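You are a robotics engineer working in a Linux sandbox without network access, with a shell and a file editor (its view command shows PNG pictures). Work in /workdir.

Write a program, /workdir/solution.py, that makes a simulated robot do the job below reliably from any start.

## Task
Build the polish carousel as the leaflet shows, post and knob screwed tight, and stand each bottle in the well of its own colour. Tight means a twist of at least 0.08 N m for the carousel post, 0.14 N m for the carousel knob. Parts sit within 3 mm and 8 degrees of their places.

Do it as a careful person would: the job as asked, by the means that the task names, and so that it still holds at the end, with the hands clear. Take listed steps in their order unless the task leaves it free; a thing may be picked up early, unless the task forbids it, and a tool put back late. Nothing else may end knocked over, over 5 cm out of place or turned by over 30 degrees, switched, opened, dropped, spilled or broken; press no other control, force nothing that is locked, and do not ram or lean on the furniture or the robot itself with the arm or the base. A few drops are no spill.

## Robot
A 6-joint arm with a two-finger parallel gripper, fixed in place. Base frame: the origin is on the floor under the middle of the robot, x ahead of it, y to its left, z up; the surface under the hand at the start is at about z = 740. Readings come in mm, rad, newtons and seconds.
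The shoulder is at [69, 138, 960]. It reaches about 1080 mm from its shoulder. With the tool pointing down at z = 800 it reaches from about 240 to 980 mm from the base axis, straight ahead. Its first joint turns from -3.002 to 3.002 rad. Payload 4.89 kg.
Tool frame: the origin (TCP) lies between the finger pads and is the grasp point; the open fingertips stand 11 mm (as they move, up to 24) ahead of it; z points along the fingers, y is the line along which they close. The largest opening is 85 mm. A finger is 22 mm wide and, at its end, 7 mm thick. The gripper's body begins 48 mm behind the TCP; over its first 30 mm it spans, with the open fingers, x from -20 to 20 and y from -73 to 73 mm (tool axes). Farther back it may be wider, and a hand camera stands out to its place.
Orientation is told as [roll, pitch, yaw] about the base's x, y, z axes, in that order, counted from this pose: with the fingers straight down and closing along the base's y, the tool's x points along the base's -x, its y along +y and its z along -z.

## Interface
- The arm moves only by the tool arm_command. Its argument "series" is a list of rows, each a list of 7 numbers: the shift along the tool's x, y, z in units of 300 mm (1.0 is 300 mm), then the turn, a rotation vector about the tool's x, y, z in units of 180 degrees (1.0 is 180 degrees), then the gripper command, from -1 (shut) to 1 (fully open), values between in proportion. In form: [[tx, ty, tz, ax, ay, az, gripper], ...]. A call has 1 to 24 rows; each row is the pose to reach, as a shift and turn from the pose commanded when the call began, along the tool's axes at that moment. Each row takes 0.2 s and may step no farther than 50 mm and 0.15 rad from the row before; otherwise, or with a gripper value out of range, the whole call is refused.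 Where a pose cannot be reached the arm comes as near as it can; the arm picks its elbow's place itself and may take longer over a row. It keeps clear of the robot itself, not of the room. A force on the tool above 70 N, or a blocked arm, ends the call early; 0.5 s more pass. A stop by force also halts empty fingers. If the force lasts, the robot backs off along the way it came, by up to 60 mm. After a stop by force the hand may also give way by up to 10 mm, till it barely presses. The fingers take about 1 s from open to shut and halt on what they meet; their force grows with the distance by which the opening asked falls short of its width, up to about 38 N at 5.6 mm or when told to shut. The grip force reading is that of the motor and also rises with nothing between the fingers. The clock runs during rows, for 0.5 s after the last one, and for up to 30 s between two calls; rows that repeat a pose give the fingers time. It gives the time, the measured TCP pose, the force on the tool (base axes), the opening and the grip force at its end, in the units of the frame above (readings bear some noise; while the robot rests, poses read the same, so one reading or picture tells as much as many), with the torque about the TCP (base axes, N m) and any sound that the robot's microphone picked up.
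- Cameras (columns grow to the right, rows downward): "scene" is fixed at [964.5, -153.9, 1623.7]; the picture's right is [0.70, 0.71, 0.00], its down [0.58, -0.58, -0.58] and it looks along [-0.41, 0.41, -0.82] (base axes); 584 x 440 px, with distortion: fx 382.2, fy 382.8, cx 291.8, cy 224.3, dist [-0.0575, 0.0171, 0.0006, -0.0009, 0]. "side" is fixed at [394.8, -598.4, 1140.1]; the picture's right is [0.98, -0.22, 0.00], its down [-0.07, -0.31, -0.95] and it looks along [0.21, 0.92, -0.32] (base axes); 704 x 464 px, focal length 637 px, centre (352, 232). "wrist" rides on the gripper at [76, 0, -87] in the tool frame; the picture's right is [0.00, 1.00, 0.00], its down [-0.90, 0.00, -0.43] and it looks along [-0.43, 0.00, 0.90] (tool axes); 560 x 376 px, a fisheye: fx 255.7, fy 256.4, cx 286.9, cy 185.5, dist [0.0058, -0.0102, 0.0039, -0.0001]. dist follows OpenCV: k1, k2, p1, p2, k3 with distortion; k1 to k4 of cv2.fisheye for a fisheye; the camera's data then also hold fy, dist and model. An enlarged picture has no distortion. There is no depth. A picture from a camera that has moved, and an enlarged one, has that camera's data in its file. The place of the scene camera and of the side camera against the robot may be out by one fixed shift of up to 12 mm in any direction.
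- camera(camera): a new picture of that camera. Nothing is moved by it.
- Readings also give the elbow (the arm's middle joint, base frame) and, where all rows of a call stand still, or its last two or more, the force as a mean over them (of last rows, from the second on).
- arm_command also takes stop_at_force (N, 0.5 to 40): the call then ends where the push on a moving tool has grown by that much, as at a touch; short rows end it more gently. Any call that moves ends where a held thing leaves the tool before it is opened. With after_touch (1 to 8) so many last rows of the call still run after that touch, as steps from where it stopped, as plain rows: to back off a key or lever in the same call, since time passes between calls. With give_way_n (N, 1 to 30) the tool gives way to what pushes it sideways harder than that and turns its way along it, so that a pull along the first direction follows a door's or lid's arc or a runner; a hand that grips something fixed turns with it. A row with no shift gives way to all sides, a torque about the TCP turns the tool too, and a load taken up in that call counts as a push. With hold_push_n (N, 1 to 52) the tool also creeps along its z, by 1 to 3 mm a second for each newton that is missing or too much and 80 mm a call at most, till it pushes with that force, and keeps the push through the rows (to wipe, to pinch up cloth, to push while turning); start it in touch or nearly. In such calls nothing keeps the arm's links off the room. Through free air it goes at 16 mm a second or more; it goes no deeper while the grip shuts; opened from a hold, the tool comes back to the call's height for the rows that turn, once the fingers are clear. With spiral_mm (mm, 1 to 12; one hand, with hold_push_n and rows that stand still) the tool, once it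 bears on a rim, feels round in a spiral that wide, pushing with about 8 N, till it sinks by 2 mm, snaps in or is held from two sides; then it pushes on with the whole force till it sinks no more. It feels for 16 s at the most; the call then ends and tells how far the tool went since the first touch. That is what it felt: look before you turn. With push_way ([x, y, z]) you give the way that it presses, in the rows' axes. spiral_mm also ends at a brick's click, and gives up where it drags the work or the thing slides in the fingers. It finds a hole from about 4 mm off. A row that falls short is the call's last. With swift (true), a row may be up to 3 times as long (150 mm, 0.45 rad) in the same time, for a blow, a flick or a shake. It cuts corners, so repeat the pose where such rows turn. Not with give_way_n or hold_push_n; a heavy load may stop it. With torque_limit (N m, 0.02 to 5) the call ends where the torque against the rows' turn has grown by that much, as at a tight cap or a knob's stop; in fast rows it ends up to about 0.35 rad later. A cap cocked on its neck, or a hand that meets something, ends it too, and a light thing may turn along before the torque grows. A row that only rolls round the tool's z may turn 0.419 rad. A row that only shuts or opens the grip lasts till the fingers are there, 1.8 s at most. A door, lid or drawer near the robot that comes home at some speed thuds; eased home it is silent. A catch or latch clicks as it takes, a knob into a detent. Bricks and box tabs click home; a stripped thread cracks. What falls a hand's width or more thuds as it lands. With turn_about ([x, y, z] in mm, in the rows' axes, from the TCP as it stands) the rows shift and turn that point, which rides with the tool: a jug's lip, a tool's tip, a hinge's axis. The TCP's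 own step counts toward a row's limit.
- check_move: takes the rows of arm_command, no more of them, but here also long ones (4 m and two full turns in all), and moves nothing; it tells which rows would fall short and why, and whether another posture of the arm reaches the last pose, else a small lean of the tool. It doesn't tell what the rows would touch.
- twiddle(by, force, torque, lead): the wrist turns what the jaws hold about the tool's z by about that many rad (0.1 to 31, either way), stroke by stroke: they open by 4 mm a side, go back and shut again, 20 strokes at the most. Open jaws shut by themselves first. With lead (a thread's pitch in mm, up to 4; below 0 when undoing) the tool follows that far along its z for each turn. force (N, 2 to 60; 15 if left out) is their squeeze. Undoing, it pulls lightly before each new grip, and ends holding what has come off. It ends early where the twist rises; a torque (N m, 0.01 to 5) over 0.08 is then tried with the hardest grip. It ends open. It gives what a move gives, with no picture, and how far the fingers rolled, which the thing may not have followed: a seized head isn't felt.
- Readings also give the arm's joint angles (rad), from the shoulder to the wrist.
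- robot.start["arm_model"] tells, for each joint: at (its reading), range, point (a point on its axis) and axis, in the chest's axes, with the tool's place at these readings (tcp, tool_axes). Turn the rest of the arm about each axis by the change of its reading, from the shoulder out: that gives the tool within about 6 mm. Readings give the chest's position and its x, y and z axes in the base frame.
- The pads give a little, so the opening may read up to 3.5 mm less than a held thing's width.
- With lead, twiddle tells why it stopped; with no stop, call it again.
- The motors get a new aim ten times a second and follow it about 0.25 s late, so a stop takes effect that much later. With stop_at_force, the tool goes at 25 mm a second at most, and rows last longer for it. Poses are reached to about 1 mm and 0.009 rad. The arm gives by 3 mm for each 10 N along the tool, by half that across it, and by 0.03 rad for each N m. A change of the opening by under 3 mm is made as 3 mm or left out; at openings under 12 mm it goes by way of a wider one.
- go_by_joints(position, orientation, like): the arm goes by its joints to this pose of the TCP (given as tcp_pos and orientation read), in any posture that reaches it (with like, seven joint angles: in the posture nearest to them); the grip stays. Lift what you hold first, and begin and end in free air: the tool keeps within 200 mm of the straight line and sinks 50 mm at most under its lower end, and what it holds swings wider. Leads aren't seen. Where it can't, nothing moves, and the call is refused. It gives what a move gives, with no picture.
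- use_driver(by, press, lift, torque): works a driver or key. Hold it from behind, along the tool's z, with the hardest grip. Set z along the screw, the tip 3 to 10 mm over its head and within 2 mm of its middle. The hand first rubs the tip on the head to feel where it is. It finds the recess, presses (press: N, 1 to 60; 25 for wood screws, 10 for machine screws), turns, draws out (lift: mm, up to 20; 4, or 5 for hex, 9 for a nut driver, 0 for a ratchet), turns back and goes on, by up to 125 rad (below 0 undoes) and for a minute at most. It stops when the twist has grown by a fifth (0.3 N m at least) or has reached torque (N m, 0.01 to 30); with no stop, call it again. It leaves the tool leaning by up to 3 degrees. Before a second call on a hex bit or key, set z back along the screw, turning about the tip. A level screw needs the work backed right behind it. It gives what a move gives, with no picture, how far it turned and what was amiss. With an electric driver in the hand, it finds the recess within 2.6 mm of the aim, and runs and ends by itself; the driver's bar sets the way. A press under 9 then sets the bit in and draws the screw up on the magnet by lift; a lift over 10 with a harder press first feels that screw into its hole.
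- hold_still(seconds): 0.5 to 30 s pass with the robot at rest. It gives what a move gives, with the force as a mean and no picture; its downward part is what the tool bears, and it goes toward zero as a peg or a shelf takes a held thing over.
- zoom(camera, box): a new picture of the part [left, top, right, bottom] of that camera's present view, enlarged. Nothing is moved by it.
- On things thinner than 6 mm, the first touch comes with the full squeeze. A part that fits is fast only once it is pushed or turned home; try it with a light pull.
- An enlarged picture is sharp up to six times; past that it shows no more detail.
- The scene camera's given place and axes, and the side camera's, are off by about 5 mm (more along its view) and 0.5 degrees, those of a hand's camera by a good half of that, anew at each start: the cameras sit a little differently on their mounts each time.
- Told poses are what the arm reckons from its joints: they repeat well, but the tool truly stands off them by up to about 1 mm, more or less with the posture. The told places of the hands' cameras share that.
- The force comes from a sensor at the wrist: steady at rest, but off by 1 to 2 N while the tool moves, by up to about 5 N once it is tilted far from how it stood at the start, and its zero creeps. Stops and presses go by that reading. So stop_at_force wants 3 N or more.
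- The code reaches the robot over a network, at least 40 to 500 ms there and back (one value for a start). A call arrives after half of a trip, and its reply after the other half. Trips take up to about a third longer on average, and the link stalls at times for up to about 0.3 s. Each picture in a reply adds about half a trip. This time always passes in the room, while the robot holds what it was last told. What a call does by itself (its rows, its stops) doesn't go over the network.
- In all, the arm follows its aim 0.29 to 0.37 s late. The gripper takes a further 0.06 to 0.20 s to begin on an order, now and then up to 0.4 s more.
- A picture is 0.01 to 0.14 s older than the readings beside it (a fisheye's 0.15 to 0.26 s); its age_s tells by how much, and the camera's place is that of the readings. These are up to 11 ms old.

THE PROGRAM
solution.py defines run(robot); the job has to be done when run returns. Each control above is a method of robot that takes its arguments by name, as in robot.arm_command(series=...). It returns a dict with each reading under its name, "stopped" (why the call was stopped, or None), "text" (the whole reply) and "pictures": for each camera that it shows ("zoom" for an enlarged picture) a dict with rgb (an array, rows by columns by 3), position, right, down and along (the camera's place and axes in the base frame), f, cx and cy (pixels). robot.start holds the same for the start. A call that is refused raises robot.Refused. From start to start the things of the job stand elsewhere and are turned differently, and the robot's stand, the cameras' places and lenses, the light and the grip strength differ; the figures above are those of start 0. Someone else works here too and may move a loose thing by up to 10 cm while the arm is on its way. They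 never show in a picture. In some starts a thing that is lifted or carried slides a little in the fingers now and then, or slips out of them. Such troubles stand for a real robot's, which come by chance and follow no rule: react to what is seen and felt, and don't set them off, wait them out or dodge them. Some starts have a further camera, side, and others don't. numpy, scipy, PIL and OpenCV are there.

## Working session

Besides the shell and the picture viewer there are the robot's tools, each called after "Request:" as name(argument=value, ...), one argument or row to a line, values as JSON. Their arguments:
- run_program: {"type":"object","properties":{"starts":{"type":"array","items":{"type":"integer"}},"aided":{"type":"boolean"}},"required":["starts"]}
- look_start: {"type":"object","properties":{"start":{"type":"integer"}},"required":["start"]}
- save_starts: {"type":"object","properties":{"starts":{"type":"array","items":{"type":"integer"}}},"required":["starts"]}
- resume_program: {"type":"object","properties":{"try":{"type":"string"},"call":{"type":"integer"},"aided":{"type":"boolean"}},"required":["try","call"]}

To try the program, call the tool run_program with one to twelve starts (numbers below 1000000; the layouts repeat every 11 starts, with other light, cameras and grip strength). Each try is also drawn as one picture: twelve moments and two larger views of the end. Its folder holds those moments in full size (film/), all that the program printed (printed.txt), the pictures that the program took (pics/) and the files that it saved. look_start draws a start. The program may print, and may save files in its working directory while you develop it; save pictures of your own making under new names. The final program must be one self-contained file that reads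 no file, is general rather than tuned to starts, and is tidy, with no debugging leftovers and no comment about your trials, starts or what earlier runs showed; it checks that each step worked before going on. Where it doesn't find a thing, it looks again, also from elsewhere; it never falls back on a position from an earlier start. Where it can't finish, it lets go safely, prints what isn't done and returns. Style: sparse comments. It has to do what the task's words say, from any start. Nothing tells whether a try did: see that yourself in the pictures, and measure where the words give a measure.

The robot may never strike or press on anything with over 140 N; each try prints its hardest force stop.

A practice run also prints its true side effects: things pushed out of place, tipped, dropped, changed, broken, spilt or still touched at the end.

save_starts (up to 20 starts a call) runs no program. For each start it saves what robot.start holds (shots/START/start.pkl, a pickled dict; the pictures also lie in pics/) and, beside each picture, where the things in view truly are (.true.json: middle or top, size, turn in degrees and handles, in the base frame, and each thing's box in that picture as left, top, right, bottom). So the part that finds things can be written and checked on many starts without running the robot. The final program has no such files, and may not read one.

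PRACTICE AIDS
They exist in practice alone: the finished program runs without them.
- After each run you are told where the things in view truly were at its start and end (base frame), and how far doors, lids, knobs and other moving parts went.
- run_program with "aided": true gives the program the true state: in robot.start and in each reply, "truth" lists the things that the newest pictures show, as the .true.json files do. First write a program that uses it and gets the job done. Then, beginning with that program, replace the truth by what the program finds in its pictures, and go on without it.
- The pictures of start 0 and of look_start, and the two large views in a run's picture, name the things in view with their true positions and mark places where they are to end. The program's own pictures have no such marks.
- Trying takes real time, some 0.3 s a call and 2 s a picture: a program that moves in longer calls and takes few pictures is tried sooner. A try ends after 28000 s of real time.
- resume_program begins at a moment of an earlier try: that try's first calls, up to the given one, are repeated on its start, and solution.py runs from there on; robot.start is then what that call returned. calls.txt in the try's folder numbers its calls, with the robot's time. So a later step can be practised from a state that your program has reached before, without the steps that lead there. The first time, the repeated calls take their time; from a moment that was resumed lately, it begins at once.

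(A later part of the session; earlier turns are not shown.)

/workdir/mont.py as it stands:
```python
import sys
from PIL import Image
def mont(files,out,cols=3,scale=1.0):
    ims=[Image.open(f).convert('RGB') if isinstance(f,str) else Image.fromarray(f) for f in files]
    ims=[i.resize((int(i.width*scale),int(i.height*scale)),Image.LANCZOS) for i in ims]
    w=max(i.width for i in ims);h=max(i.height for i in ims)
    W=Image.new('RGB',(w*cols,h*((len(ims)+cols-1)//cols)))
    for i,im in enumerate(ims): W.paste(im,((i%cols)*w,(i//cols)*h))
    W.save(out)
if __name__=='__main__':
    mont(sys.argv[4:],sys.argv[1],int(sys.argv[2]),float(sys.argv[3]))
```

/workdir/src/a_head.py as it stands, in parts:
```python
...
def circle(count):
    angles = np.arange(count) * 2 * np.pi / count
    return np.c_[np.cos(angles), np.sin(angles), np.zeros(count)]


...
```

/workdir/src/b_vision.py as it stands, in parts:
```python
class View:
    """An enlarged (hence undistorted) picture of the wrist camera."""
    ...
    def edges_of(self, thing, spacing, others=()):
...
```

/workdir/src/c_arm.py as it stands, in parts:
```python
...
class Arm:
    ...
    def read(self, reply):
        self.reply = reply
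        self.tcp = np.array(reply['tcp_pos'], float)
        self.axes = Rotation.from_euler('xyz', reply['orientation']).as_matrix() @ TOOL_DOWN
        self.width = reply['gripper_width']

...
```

Request:
run_program(
  starts=[11,12,13,14,15,16,17,18,19,20,21],
)

```text
start 11: the program ran to its end; ended at 48 s after 27 calls; force stops 0; side effects: none; picture: runs/012_start11/film.png
truly, at the start (base frame, mm): red lacquer middle [527.0, 160.0, 780.0], turned -127.0 degrees; orange lacquer middle [768.0, 116.0, 780.0], turned -93.0 degrees; yellow lacquer middle [499.0, 692.0, 774.0], turned -91.0 degrees; green lacquer middle [550.0, 652.0, 755.0], turned 150.0 degrees; teal lacquer middle [597.0, 695.0, 774.0], turned 25.0 degrees; blue lacquer middle [737.0, 678.0, 754.0], turned 1.0 degrees; purple lacquer middle [496.0, 432.0, 780.0], turned 66.0 degrees; pink lacquer middle [481.0, 530.0, 780.0], turned 136.0 degrees; large tier middle [662.0, -22.0, 761.0], turned -90.0 degrees; white lacquer middle [677.0, 604.0, 780.0], turned -97.0 degrees; beige lacquer middle [536.0, 254.0, 780.0], turned 100.0 degrees; brown lacquer middle [647.0, 443.0, 780.0], turned -91.0 degrees; grey lacquer middle [712.0, 511.0, 780.0], turned -11.0 degrees; black lacquer middle [668.0, 396.0, 780.0], turned -7.0 degrees; small tier middle [476.0, 29.0, 761.0], turned 96.0 degrees; pink sleeve middle [496.0, 322.0, 772.0], turned 77.0 degrees
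truly, at the end (base frame, mm): red lacquer middle [527.0, 160.0, 780.0], turned -127.0 degrees; orange lacquer middle [768.0, 116.0, 780.0], turned -93.0 degrees; yellow lacquer middle [499.0, 692.0, 774.0], turned -91.0 degrees; green lacquer middle [550.0, 652.0, 755.0], turned 150.0 degrees; teal lacquer middle [597.0, 695.0, 774.0], turned 25.0 degrees; blue lacquer middle [737.0, 678.0, 754.0], turned 1.0 degrees; purple lacquer middle [496.0, 432.0, 780.0], turned 66.0 degrees; pink lacquer middle [481.0, 530.0, 780.0], turned 136.0 degrees; large tier middle [662.0, -22.0, 761.0], turned -90.0 degrees; white lacquer middle [677.0, 604.0, 780.0], turned -97.0 degrees; beige lacquer middle [536.0, 254.0, 780.0], turned 100.0 degrees; brown lacquer middle [647.0, 443.0, 780.0], turned -91.0 degrees; grey lacquer middle [712.0, 511.0, 780.0], turned -11.0 degrees; black lacquer middle [668.0, 396.0, 780.0], turned -7.0 degrees; small tier middle [476.0, 29.0, 761.0], turned 96.0 degrees; pink sleeve middle [496.0, 322.0, 772.0], turned 77.0 degrees
[588. 350.] [598. 309.] [592. 332.] 90.0 [660.2 -19.4 746. ] 0.83 [661.5 -21.2 745.7] 0.93 [ 0.4  1.  -1.6 -1.6 -0.5  1.1]

start 12: the program ran to its end; ended at 55 s after 27 calls; force stops 0; side effects: none; picture: runs/012_start12/film.png
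truly, at the start (base frame, mm): red lacquer middle [394.0, 369.0, 780.0], turned -70.0 degrees; orange lacquer middle [586.0, 640.0, 780.0], turned -62.0 degrees; yellow lacquer middle [587.0, 881.0, 774.0], turned 118.0 degrees; green lacquer middle [434.0, 733.0, 780.0], turned 68.0 degrees; teal lacquer middle [365.0, 772.0, 780.0], turned -13.0 degrees; blue lacquer middle [469.0, 876.0, 754.0], turned 1.0 degrees; purple lacquer middle [322.0, 606.0, 780.0], turned -109.0 degrees; pink lacquer middle [374.0, 712.0, 780.0], turned -154.0 degrees; large tier middle [512.0, 178.0, 761.0], turned -90.0 degrees; white lacquer middle [548.0, 796.0, 780.0], turned -118.0 degrees; beige lacquer middle [425.0, 551.0, 780.0], turned -42.0 degrees; brown lacquer middle [474.0, 630.0, 780.0], turned -84.0 degrees; grey lacquer middle [345.0, 881.0, 774.0], turned -4.0 degrees; black lacquer middle [572.0, 548.0, 780.0], turned -90.0 degrees; small tier middle [321.0, 175.0, 761.0], turned -162.0 degrees; pink sleeve middle [339.0, 461.0, 772.0], turned -179.0 degrees
truly, at the end (base frame, mm): red lacquer middle [394.0, 369.0, 780.0], turned -70.0 degrees; orange lacquer middle [586.0, 640.0, 780.0], turned -62.0 degrees; yellow lacquer middle [587.0, 881.0, 774.0], turned 118.0 degrees; green lacquer middle [434.0, 733.0, 780.0], turned 68.0 degrees; teal lacquer middle [365.0, 772.0, 780.0], turned -13.0 degrees; blue lacquer middle [469.0, 876.0, 754.0], turned 1.0 degrees; purple lacquer middle [322.0, 606.0, 780.0], turned -109.0 degrees; pink lacquer middle [374.0, 712.0, 780.0], turned -154.0 degrees; large tier middle [512.0, 178.0, 761.0], turned -90.0 degrees; white lacquer middle [548.0, 796.0, 780.0], turned -118.0 degrees; beige lacquer middle [425.0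, 551.0, 780.0], turned -42.0 degrees; brown lacquer middle [474.0, 630.0, 780.0], turned -84.0 degrees; grey lacquer middle [345.0, 881.0, 774.0], turned -4.0 degrees; black lacquer middle [572.0, 548.0, 780.0], turned -90.0 degrees; small tier middle [321.0, 175.0, 761.0], turned -162.0 degrees; pink sleeve middle [339.0, 461.0, 772.0], turned -179.0 degrees
[448. 499.] [453. 501.] [332. 612.] 0.0 [514.1 183.5 746. ] 0.74 [511.6 179.2 745. ] 0.92 [ 0.6 -0.1 -2.6  5.2 -2.7  1.3]

start 13: the program ran to its end; ended at 52 s after 27 calls; force stops 0; side effects: none; picture: runs/012_start13/film.png
truly, at the start (base frame, mm): red lacquer middle [547.0, 377.0, 780.0], turned -115.0 degrees; orange lacquer middle [687.0, 580.0, 774.0], turned -160.0 degrees; yellow lacquer middle [443.0, 654.0, 774.0], turned 14.0 degrees; green lacquer middle [522.0, 683.0, 774.0], turned -152.0 degrees; teal lacquer middle [598.0, 646.0, 774.0], turned -76.0 degrees; blue lacquer middle [387.0, 646.0, 774.0], turned -121.0 degrees; purple lacquer middle [335.0, 369.0, 780.0], turned 68.0 degrees; pink lacquer middle [553.0, 517.0, 780.0], turned -50.0 degrees; large tier middle [562.0, -22.0, 761.0], turned -90.0 degrees; white lacquer middle [600.0, 572.0, 780.0], turned 3.0 degrees; beige lacquer middle [438.0, 346.0, 780.0], turned -122.0 degrees; brown lacquer middle [377.0, 441.0, 780.0], turned -70.0 degrees; grey lacquer middle [392.0, 529.0, 780.0], turned 174.0 degrees; black lacquer middle [601.0, 382.0, 780.0], turned -157.0 degrees; small tier middle [363.0, -67.0, 761.0], turned 167.0 degrees; pink sleeve middle [456.0, 161.0, 772.0], turned 167.0 degrees
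truly, at the end (base frame, mm): red lacquer middle [547.0, 377.0, 780.0], turned -115.0 degrees; orange lacquer middle [687.0, 580.0, 774.0], turned -160.0 degrees; yellow lacquer middle [443.0, 654.0, 774.0], turned 14.0 degrees; green lacquer middle [522.0, 683.0, 774.0], turned -152.0 degrees; teal lacquer middle [598.0, 646.0, 774.0], turned -76.0 degrees; blue lacquer middle [387.0, 646.0, 774.0], turned -121.0 degrees; purple lacquer middle [335.0, 369.0, 780.0], turned 68.0 degrees; pink lacquer middle [553.0, 517.0, 780.0], turned -50.0 degrees; large tier middle [562.0, -22.0, 761.0], turned -90.0 degrees; white lacquer middle [600.0, 572.0, 780.0], turned 3.0 degrees; beige lacquer middle [438.0, 346.0, 780.0], turned -122.0 degrees; brown lacquer middle [377.0, 441.0, 780.0], turned -70.0 degrees; grey lacquer middle [392.0, 529.0, 780.0], turned 174.0 degrees; black lacquer middle [601.0, 382.0, 780.0], turned -157.0 degrees; small tier middle [363.0, -67.0, 761.0], turned 167.0 degrees; pink sleeve middle [456.0, 161.0, 772.0], turned 167.0 degrees
[430. 471.] [498. 281.] [336. 652.] -0.0 [561.2 -22.8 746. ] 0.79 [561.7 -22.  744.4] 0.92 [ 3.2 -3.5  2.7 -5.7 -4.7  0.8]

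start 14: the program ran to its end; ended at 55 s after 27 calls; force stops 0; side effects: none; picture: runs/012_start14/film.png
truly, at the start (base frame, mm): red lacquer middle [534.0, 492.0, 780.0], turned -132.0 degrees; orange lacquer middle [621.0, 504.0, 780.0], turned 156.0 degrees; yellow lacquer middle [532.0, 773.0, 774.0], turned 110.0 degrees; green lacquer middle [467.0, 665.0, 780.0], turned -82.0 degrees; teal lacquer middle [442.0, 794.0, 774.0], turned -24.0 degrees; blue lacquer middle [639.0, 756.0, 774.0], turned -145.0 degrees; purple lacquer middle [453.0, 543.0, 780.0], turned -16.0 degrees; pink lacquer middle [390.0, 623.0, 780.0], turned 18.0 degrees; large tier middle [562.0, 78.0, 761.0], turned -90.0 degrees; white lacquer middle [350.0, 778.0, 774.0], turned 134.0 degrees; beige lacquer middle [457.0, 413.0, 780.0], turned 131.0 degrees; brown lacquer middle [547.0, 543.0, 780.0], turned -91.0 degrees; grey lacquer middle [562.0, 683.0, 780.0], turned -39.0 degrees; black lacquer middle [612.0, 445.0, 780.0], turned -40.0 degrees; small tier middle [367.0, 52.0, 761.0], turned -109.0 degrees; pink sleeve middle [452.0, 270.0, 772.0], turned -77.0 degrees
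truly, at the end (base frame, mm): red lacquer middle [534.0, 492.0, 780.0], turned -132.0 degrees; orange lacquer middle [621.0, 504.0, 780.0], turned 156.0 degrees; yellow lacquer middle [532.0, 773.0, 774.0], turned 110.0 degrees; green lacquer middle [467.0, 665.0, 780.0], turned -82.0 degrees; teal lacquer middle [442.0, 794.0, 774.0], turned -24.0 degrees; blue lacquer middle [639.0, 756.0, 774.0], turned -145.0 degrees; purple lacquer middle [453.0, 543.0, 780.0], turned -16.0 degrees; pink lacquer middle [390.0, 623.0, 780.0], turned 18.0 degrees; large tier middle [562.0, 78.0, 761.0], turned -90.0 degrees; white lacquer middle [350.0, 778.0, 774.0], turned 134.0 degrees; beige lacquer middle [457.0, 413.0, 780.0], turned 131.0 degrees; brown lacquer middle [547.0, 543.0, 780.0], turned -91.0 degrees; grey lacquer middle [562.0, 683.0, 780.0], turned -39.0 degrees; black lacquer middle [612.0, 445.0, 780.0], turned -40.0 degrees; small tier middle [367.0, 52.0, 761.0], turned -109.0 degrees; pink sleeve middle [452.0, 270.0, 772.0], turned -77.0 degrees
[515. 229.] [497. 340.] [332. 736.] -0.0 [559.2  78.  746. ] 0.78 [561.2  77.9 744.8] 0.92 [ 0.8 -0.7  1.2 -2.3 -1.7 -0.5]

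start 15: the program ran to its end; ended at 54 s after 27 calls; force stops 0; side effects: none; picture: runs/012_start15/film.png
truly, at the start (base frame, mm): red lacquer middle [597.0, 477.0, 780.0], turned -115.0 degrees; orange lacquer middle [715.0, 456.0, 780.0], turned 12.0 degrees; yellow lacquer middle [503.0, 756.0, 774.0], turned -53.0 degrees; green lacquer middle [625.0, 611.0, 780.0], turned -17.0 degrees; teal lacquer middle [422.0, 775.0, 754.0], turned 8.0 degrees; blue lacquer middle [564.0, 775.0, 774.0], turned -117.0 degrees; purple lacquer middle [392.0, 304.0, 780.0], turned 125.0 degrees; pink lacquer middle [667.0, 774.0, 774.0], turned 18.0 degrees; large tier middle [612.0, 78.0, 761.0], turned -90.0 degrees; white lacquer middle [675.0, 609.0, 780.0], turned -115.0 degrees; beige lacquer middle [487.0, 460.0, 780.0], turned -80.0 degrees; brown lacquer middle [597.0, 543.0, 780.0], turned -91.0 degrees; grey lacquer middle [429.0, 647.0, 780.0], turned 13.0 degrees; black lacquer middle [660.0, 447.0, 780.0], turned -137.0 degrees; small tier middle [414.0, 79.0, 761.0], turned 1.0 degrees; pink sleeve middle [505.0, 245.0, 772.0], turned 146.0 degrees
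truly, at the end (base frame, mm): red lacquer middle [597.0, 477.0, 780.0], turned -115.0 degrees; orange lacquer middle [715.0, 456.0, 780.0], turned 12.0 degrees; yellow lacquer middle [503.0, 756.0, 774.0], turned -53.0 degrees; green lacquer middle [625.0, 611.0, 780.0], turned -17.0 degrees; teal lacquer middle [422.0, 775.0, 754.0], turned 8.0 degrees; blue lacquer middle [564.0, 775.0, 774.0], turned -117.0 degrees; purple lacquer middle [392.0, 304.0, 780.0], turned 125.0 degrees; pink lacquer middle [667.0, 774.0, 774.0], turned 18.0 degrees; large tier middle [612.0, 78.0, 761.0], turned -90.0 degrees; white lacquer middle [675.0, 609.0, 780.0], turned -115.0 degrees; beige lacquer middle [487.0, 460.0, 780.0], turned -80.0 degrees; brown lacquer middle [597.0, 543.0, 780.0], turned -91.0 degrees; grey lacquer middle [429.0, 647.0, 780.0], turned 13.0 degrees; black lacquer middle [660.0, 447.0, 780.0], turned -137.0 degrees; small tier middle [414.0, 79.0, 761.0], turned 1.0 degrees; pink sleeve middle [505.0, 245.0, 772.0], turned 146.0 degrees
[550. 145.] [550. 337.] [720. 336.] 90.0 [611.7  80.1 746. ] 0.73 [612.5  78.7 745.2] 0.92 [-0.5  0.7  3.2  3.5 -2.6 -1.1]

start 16: the program ran to its end; ended at 50 s after 27 calls; force stops 0; side effects: none; picture: runs/012_start16/film.png
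truly, at the start (base frame, mm): red lacquer middle [497.0, 477.0, 780.0], turned -115.0 degrees; orange lacquer middle [575.0, 543.0, 780.0], turned -78.0 degrees; yellow lacquer middle [486.0, 609.0, 780.0], turned 6.0 degrees; green lacquer middle [327.0, 647.0, 780.0], turned 40.0 degrees; teal lacquer middle [363.0, 756.0, 774.0], turned -66.0 degrees; blue lacquer middle [373.0, 699.0, 780.0], turned 108.0 degrees; purple lacquer middle [419.0, 543.0, 780.0], turned -93.0 degrees; pink lacquer middle [440.0, 753.0, 774.0], turned 179.0 degrees; large tier middle [512.0, 78.0, 761.0], turned -90.0 degrees; white lacquer middle [574.0, 775.0, 774.0], turned -34.0 degrees; beige lacquer middle [388.0, 495.0, 780.0], turned 25.0 degrees; brown lacquer middle [497.0, 543.0, 780.0], turned -91.0 degrees; grey lacquer middle [516.0, 682.0, 780.0], turned 115.0 degrees; black lacquer middle [566.0, 479.0, 780.0], turned -81.0 degrees; small tier middle [314.0, 60.0, 761.0], turned 58.0 degrees; pink sleeve middle [330.0, 358.0, 772.0], turned 26.0 degrees
truly, at the end (base frame, mm): red lacquer middle [497.0, 477.0, 780.0], turned -115.0 degrees; orange lacquer middle [575.0, 543.0, 780.0], turned -78.0 degrees; yellow lacquer middle [486.0, 609.0, 780.0], turned 6.0 degrees; green lacquer middle [327.0, 647.0, 780.0], turned 40.0 degrees; teal lacquer middle [363.0, 756.0, 774.0], turned -66.0 degrees; blue lacquer middle [373.0, 699.0, 780.0], turned 108.0 degrees; purple lacquer middle [419.0, 543.0, 780.0], turned -93.0 degrees; pink lacquer middle [440.0, 753.0, 774.0], turned 179.0 degrees; large tier middle [512.0, 78.0, 761.0], turned -90.0 degrees; white lacquer middle [574.0, 775.0, 774.0], turned -34.0 degrees; beige lacquer middle [388.0, 495.0, 780.0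], turned 25.0 degrees; brown lacquer middle [497.0, 543.0, 780.0], turned -91.0 degrees; grey lacquer middle [516.0, 682.0, 780.0], turned 115.0 degrees; black lacquer middle [566.0, 479.0, 780.0], turned -81.0 degrees; small tier middle [314.0, 60.0, 761.0], turned 58.0 degrees; pink sleeve middle [330.0, 358.0, 772.0], turned 26.0 degrees
[451. 243.] [452. 343.] [728. 332.] 90.0 [515.  83. 746.] 0.75 [511.9  78.9 744.6] 0.92 [-2.1 -1.7 -3.9 -1.1 -2.7  4.1]

start 17: the program ran to its end; ended at 50 s after 27 calls; force stops 0; side effects: none; picture: runs/012_start17/film.png
truly, at the start (base frame, mm): red lacquer middle [448.0, 380.0, 780.0], turned -94.0 degrees; orange lacquer middle [675.0, 493.0, 780.0], turned -78.0 degrees; yellow lacquer middle [573.0, 550.0, 780.0], turned -4.0 degrees; green lacquer middle [444.0, 572.0, 780.0], turned 178.0 degrees; teal lacquer middle [441.0, 625.0, 780.0], turned -67.0 degrees; blue lacquer middle [492.0, 728.0, 774.0], turned 61.0 degrees; purple lacquer middle [458.0, 455.0, 780.0], turned -75.0 degrees; pink lacquer middle [649.0, 684.0, 774.0], turned -24.0 degrees; large tier middle [612.0, 28.0, 761.0], turned -90.0 degrees; white lacquer middle [532.0, 719.0, 755.0], turned -172.0 degrees; beige lacquer middle [561.0, 427.0, 780.0], turned -50.0 degrees; brown lacquer middle [552.0, 480.0, 780.0], turned 99.0 degrees; grey lacquer middle [437.0, 710.0, 774.0], turned 28.0 degrees; black lacquer middle [651.0, 422.0, 780.0], turned 36.0 degrees; small tier middle [446.0, 40.0, 761.0], turned -90.0 degrees; pink sleeve middle [429.0, 315.0, 772.0], turned 1.0 degrees
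truly, at the end (base frame, mm): red lacquer middle [448.0, 380.0, 780.0], turned -94.0 degrees; orange lacquer middle [675.0, 493.0, 780.0], turned -78.0 degrees; yellow lacquer middle [573.0, 550.0, 780.0], turned -4.0 degrees; green lacquer middle [444.0, 572.0, 780.0], turned 178.0 degrees; teal lacquer middle [441.0, 625.0, 780.0], turned -67.0 degrees; blue lacquer middle [492.0, 728.0, 774.0], turned 61.0 degrees; purple lacquer middle [458.0, 455.0, 780.0], turned -75.0 degrees; pink lacquer middle [649.0, 684.0, 774.0], turned -24.0 degrees; large tier middle [612.0, 28.0, 761.0], turned -90.0 degrees; white lacquer middle [532.0, 719.0, 755.0], turned -172.0 degrees; beige lacquer middle [561.0, 427.0, 780.0], turned -50.0 degrees; brown lacquer middle [552.0, 480.0, 780.0], turned 99.0 degrees; grey lacquer middle [437.0, 710.0, 774.0], turned 28.0 degrees; black lacquer middle [651.0, 422.0, 780.0], turned 36.0 degrees; small tier middle [446.0, 40.0, 761.0], turned -90.0 degrees; pink sleeve middle [429.0, 315.0, 772.0], turned 1.0 degrees
[538. 375.] [552. 370.] [576. 332.] 90.0 [613.   31.3 746. ] 0.79 [611.6  28.4 744.7] 0.92 [-0.4 -2.6 -0.8 -1.1 -2.1  0.8]

start 18: the program ran to its end; ended at 51 s after 27 calls; force stops 0; side effects: none; picture: runs/012_start18/film.png
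truly, at the start (base frame, mm): red lacquer middle [597.0, 427.0, 780.0], turned -115.0 degrees; orange lacquer middle [716.0, 490.0, 780.0], turned -61.0 degrees; yellow lacquer middle [427.0, 728.0, 774.0], turned 7.0 degrees; green lacquer middle [431.0, 564.0, 780.0], turned 1.0 degrees; teal lacquer middle [589.0, 711.0, 774.0], turned -178.0 degrees; blue lacquer middle [651.0, 703.0, 774.0], turned 42.0 degrees; purple lacquer middle [545.0, 493.0, 780.0], turned -160.0 degrees; pink lacquer middle [496.0, 619.0, 780.0], turned 71.0 degrees; large tier middle [612.0, 28.0, 761.0], turned -90.0 degrees; white lacquer middle [652.0, 574.0, 780.0], turned 120.0 degrees; beige lacquer middle [504.0, 253.0, 780.0], turned -76.0 degrees; brown lacquer middle [597.0, 493.0, 780.0], turned -91.0 degrees; grey lacquer middle [492.0, 742.0, 774.0], turned 118.0 degrees; black lacquer middle [675.0, 427.0, 780.0], turned -67.0 degrees; small tier middle [440.0, 2.0, 761.0], turned -178.0 degrees; pink sleeve middle [441.0, 298.0, 772.0], turned -120.0 degrees
truly, at the end (base frame, mm): red lacquer middle [597.0, 427.0, 780.0], turned -115.0 degrees; orange lacquer middle [716.0, 490.0, 780.0], turned -61.0 degrees; yellow lacquer middle [427.0, 728.0, 774.0], turned 7.0 degrees; green lacquer middle [431.0, 564.0, 780.0], turned 1.0 degrees; teal lacquer middle [589.0, 711.0, 774.0], turned -178.0 degrees; blue lacquer middle [651.0, 703.0, 774.0], turned 42.0 degrees; purple lacquer middle [545.0, 493.0, 780.0], turned -160.0 degrees; pink lacquer middle [496.0, 619.0, 780.0], turned 71.0 degrees; large tier middle [612.0, 28.0, 761.0], turned -90.0 degrees; white lacquer middle [652.0, 574.0, 780.0], turned 120.0 degrees; beige lacquer middle [504.0, 253.0,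 780.0], turned -76.0 degrees; brown lacquer middle [597.0, 493.0, 780.0], turned -91.0 degrees; grey lacquer middle [492.0, 742.0, 774.0], turned 118.0 degrees; black lacquer middle [675.0, 427.0, 780.0], turned -67.0 degrees; small tier middle [440.0, 2.0, 761.0], turned -178.0 degrees; pink sleeve middle [441.0, 298.0, 772.0], turned -120.0 degrees
[547. 365.] [549. 351.] [612. 337.] 89.6 [609.2  26.7 746. ] 0.8 [611.9  28.1 744.6] 0.93 [-0.  -0.3  2.8  1.9  3.9 -0.7]

start 19: the program ran to its end; ended at 48 s after 27 calls; force stops 0; side effects: none; picture: runs/012_start19/film.png
truly, at the start (base frame, mm): red lacquer middle [537.0, 477.0, 780.0], turned 29.0 degrees; orange lacquer middle [768.0, 583.0, 774.0], turned -115.0 degrees; yellow lacquer middle [519.0, 614.0, 780.0], turned -47.0 degrees; green lacquer middle [404.0, 615.0, 780.0], turned 32.0 degrees; teal lacquer middle [461.0, 708.0, 780.0], turned 152.0 degrees; blue lacquer middle [627.0, 743.0, 774.0], turned 37.0 degrees; purple lacquer middle [394.0, 516.0, 780.0], turned -168.0 degrees; pink lacquer middle [475.0, 787.0, 774.0], turned 171.0 degrees; large tier middle [562.0, 78.0, 761.0], turned -90.0 degrees; white lacquer middle [601.0, 616.0, 780.0], turned 97.0 degrees; beige lacquer middle [449.0, 418.0, 780.0], turned -98.0 degrees; brown lacquer middle [347.0, 351.0, 780.0], turned 82.0 degrees; grey lacquer middle [550.0, 762.0, 774.0], turned -11.0 degrees; black lacquer middle [625.0, 477.0, 780.0], turned -67.0 degrees; small tier middle [373.0, 118.0, 761.0], turned 7.0 degrees; pink sleeve middle [390.0, 390.0, 772.0], turned -90.0 degrees
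truly, at the end (base frame, mm): red lacquer middle [537.0, 477.0, 780.0], turned 29.0 degrees; orange lacquer middle [768.0, 583.0, 774.0], turned -115.0 degrees; yellow lacquer middle [519.0, 614.0, 780.0], turned -47.0 degrees; green lacquer middle [404.0, 615.0, 780.0], turned 32.0 degrees; teal lacquer middle [461.0, 708.0, 780.0], turned 152.0 degrees; blue lacquer middle [627.0, 743.0, 774.0], turned 37.0 degrees; purple lacquer middle [394.0, 516.0, 780.0], turned -168.0 degrees; pink lacquer middle [475.0, 787.0, 774.0], turned 171.0 degrees; large tier middle [562.0, 78.0, 761.0], turned -90.0 degrees; white lacquer middle [601.0, 616.0, 780.0], turned 97.0 degrees; beige lacquer middle [449.0, 418.0, 780.0], turned -98.0 degrees; brown lacquer middle [347.0, 351.0, 780.0], turned 82.0 degrees; grey lacquer middle [550.0, 762.0, 774.0], turned -11.0 degrees; black lacquer middle [625.0, 477.0, 780.0], turned -67.0 degrees; small tier middle [373.0, 118.0, 761.0], turned 7.0 degrees; pink sleeve middle [390.0, 390.0, 772.0], turned -90.0 degrees
[435. 560.] [499. 400.] [616. 336.] 90.0 [563.5  73.7 746. ] 0.77 [562.1  78.3 744.9] 0.93 [-0.2  0.8  5.2  3.6  3.4  0.4]

start 20: the program ran to its end; ended at 50 s after 27 calls; force stops 0; side effects: none; picture: runs/012_start20/film.png
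truly, at the start (base frame, mm): red lacquer middle [587.0, 443.0, 780.0], turned -74.0 degrees; orange lacquer middle [711.0, 478.0, 780.0], turned 109.0 degrees; yellow lacquer middle [465.0, 545.0, 780.0], turned -174.0 degrees; green lacquer middle [642.0, 561.0, 780.0], turned 89.0 degrees; teal lacquer middle [562.0, 647.0, 780.0], turned -38.0 degrees; blue lacquer middle [621.0, 700.0, 774.0], turned -97.0 degrees; purple lacquer middle [487.0, 480.0, 780.0], turned 153.0 degrees; pink lacquer middle [414.0, 713.0, 774.0], turned 44.0 degrees; large tier middle [612.0, 28.0, 761.0], turned -90.0 degrees; white lacquer middle [538.0, 715.0, 774.0], turned -74.0 degrees; beige lacquer middle [552.0, 390.0, 780.0], turned 11.0 degrees; brown lacquer middle [398.0, 358.0, 780.0], turned -22.0 degrees; grey lacquer middle [660.0, 611.0, 780.0], turned -157.0 degrees; black lacquer middle [644.0, 398.0, 780.0], turned -88.0 degrees; small tier middle [418.0, -9.0, 761.0], turned 101.0 degrees; pink sleeve middle [444.0, 240.0, 772.0], turned -179.0 degrees
truly, at the end (base frame, mm): red lacquer middle [587.0, 443.0, 780.0], turned -74.0 degrees; orange lacquer middle [711.0, 478.0, 780.0], turned 109.0 degrees; yellow lacquer middle [465.0, 545.0, 780.0], turned -174.0 degrees; green lacquer middle [642.0, 561.0, 780.0], turned 89.0 degrees; teal lacquer middle [562.0, 647.0, 780.0], turned -38.0 degrees; blue lacquer middle [621.0, 700.0, 774.0], turned -97.0 degrees; purple lacquer middle [487.0, 480.0, 780.0], turned 153.0 degrees; pink lacquer middle [414.0, 713.0, 774.0], turned 44.0 degrees; large tier middle [612.0, 28.0, 761.0], turned -90.0 degrees; white lacquer middle [538.0, 715.0, 774.0], turned -74.0 degrees; beige lacquer middle [552.0, 390.0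, 780.0], turned 11.0 degrees; brown lacquer middle [398.0, 358.0, 780.0], turned -22.0 degrees; grey lacquer middle [660.0, 611.0, 780.0], turned -157.0 degrees; black lacquer middle [644.0, 398.0, 780.0], turned -88.0 degrees; small tier middle [418.0, -9.0, 761.0], turned 101.0 degrees; pink sleeve middle [444.0, 240.0, 772.0], turned -179.0 degrees
[543. 328.] [546. 290.] [732. 336.] 90.0 [606.   27.2 746. ] 0.78 [611.8  27.1 744.4] 0.92 [ 0.9  1.   2.2 -1.4  2.2 -5. ]

start 21: the program ran to its end; ended at 54 s after 27 calls; force stops 0; side effects: none; picture: runs/012_start21/film.png
truly, at the start (base frame, mm): red lacquer middle [717.0, 484.0, 780.0], turned -5.0 degrees; orange lacquer middle [794.0, 537.0, 780.0], turned 20.0 degrees; yellow lacquer middle [565.0, 629.0, 780.0], turned 37.0 degrees; green lacquer middle [589.0, 750.0, 774.0], turned 133.0 degrees; teal lacquer middle [756.0, 685.0, 780.0], turned 160.0 degrees; blue lacquer middle [732.0, 758.0, 774.0], turned 9.0 degrees; purple lacquer middle [484.0, 461.0, 780.0], turned -158.0 degrees; pink lacquer middle [687.0, 622.0, 780.0], turned 170.0 degrees; large tier middle [712.0, 78.0, 761.0], turned -90.0 degrees; white lacquer middle [788.0, 615.0, 780.0], turned 19.0 degrees; beige lacquer middle [653.0, 471.0, 780.0], turned -70.0 degrees; brown lacquer middle [554.0, 542.0, 780.0], turned -151.0 degrees; grey lacquer middle [501.0, 699.0, 780.0], turned -136.0 degrees; black lacquer middle [775.0, 477.0, 780.0], turned -67.0 degrees; small tier middle [519.0, 62.0, 761.0], turned -151.0 degrees; pink sleeve middle [533.0, 490.0, 772.0], turned -147.0 degrees
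truly, at the end (base frame, mm): red lacquer middle [717.0, 484.0, 780.0], turned -5.0 degrees; orange lacquer middle [794.0, 537.0, 780.0], turned 20.0 degrees; yellow lacquer middle [565.0, 629.0, 780.0], turned 37.0 degrees; green lacquer middle [589.0, 750.0, 774.0], turned 133.0 degrees; teal lacquer middle [756.0, 685.0, 780.0], turned 160.0 degrees; blue lacquer middle [732.0, 758.0, 774.0], turned 9.0 degrees; purple lacquer middle [484.0, 461.0, 780.0], turned -158.0 degrees; pink lacquer middle [687.0, 622.0, 780.0], turned 170.0 degrees; large tier middle [712.0, 78.0, 761.0], turned -90.0 degrees; white lacquer middle [788.0, 615.0, 780.0], turned 19.0 degrees; beige lacquer middle [653.0, 471.0, 780.0], turned -70.0 degrees; brown lacquer middle [554.0, 542.0, 780.0], turned -151.0 degrees; grey lacquer middle [501.0, 699.0, 780.0], turned -136.0 degrees; black lacquer middle [775.0, 477.0, 780.0], turned -67.0 degrees; small tier middle [519.0, 62.0, 761.0], turned -151.0 degrees; pink sleeve middle [533.0, 490.0, 772.0], turned -147.0 degrees
[618. 190.] [655. 396.] [628. 332.] 90.0 [716.7  78.6 746. ] 0.74 [712.2  77.9 745.4] 0.92 [-0.2 -1.8  2.3  7.1 -3.1  1.3]
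```

```bash
cd /workdir
cat > dev.py <<'E'
import pickle,json,numpy as np,cv2,time,glob
from mont import mont
np.set_printoptions(suppress=True,linewidth=200)
exec(''.join(open(f).read() for f in sorted(glob.glob('/workdir/src/[a-w]_*.py'))))
def mk(p,mount):
    v=View(p,mount,[]); v.clear=p['clear']; return v
def load(s,run='012'):
    d=pickle.load(open(f'/workdir/runs/{run}_start{s}/data.pkl','rb')); m=d['mount']
    return d,[mk(p,m) for p in d['survey']]
def truth(s):
    T={}
    for f in glob.glob(f'/workdir/shots/{s%11}/pics/*.true.json'):
        for t in json.load(open(f))['things']: T[t['name'].replace(' lacquer','')]=t
    return T
def draw(v,things,sp=2):
    im=v.rgb.copy()
    for t in things:
        _,px,_,ok=v.edges_of(t,sp)
        for u in px[ok]: cv2.circle(im,(int(u[0]*16),int(u[1]*16)),10,(255,0,255),-1,cv2.LINE_AA,4)
    return im
E
python3 -c "
from dev import *
mont([load(s)[0]['over']['rgb'] for s in range(11,22)]+[load(13)[0]['first']['rgb']],'pics/m.png',4,.75)
print([round(v.f) for v in load(17)[1]], load(17)[0]['over']['f'])"
```

```text
[278, 278, 277, 277, 277, 278, 277, 278, 340] 270.8
```

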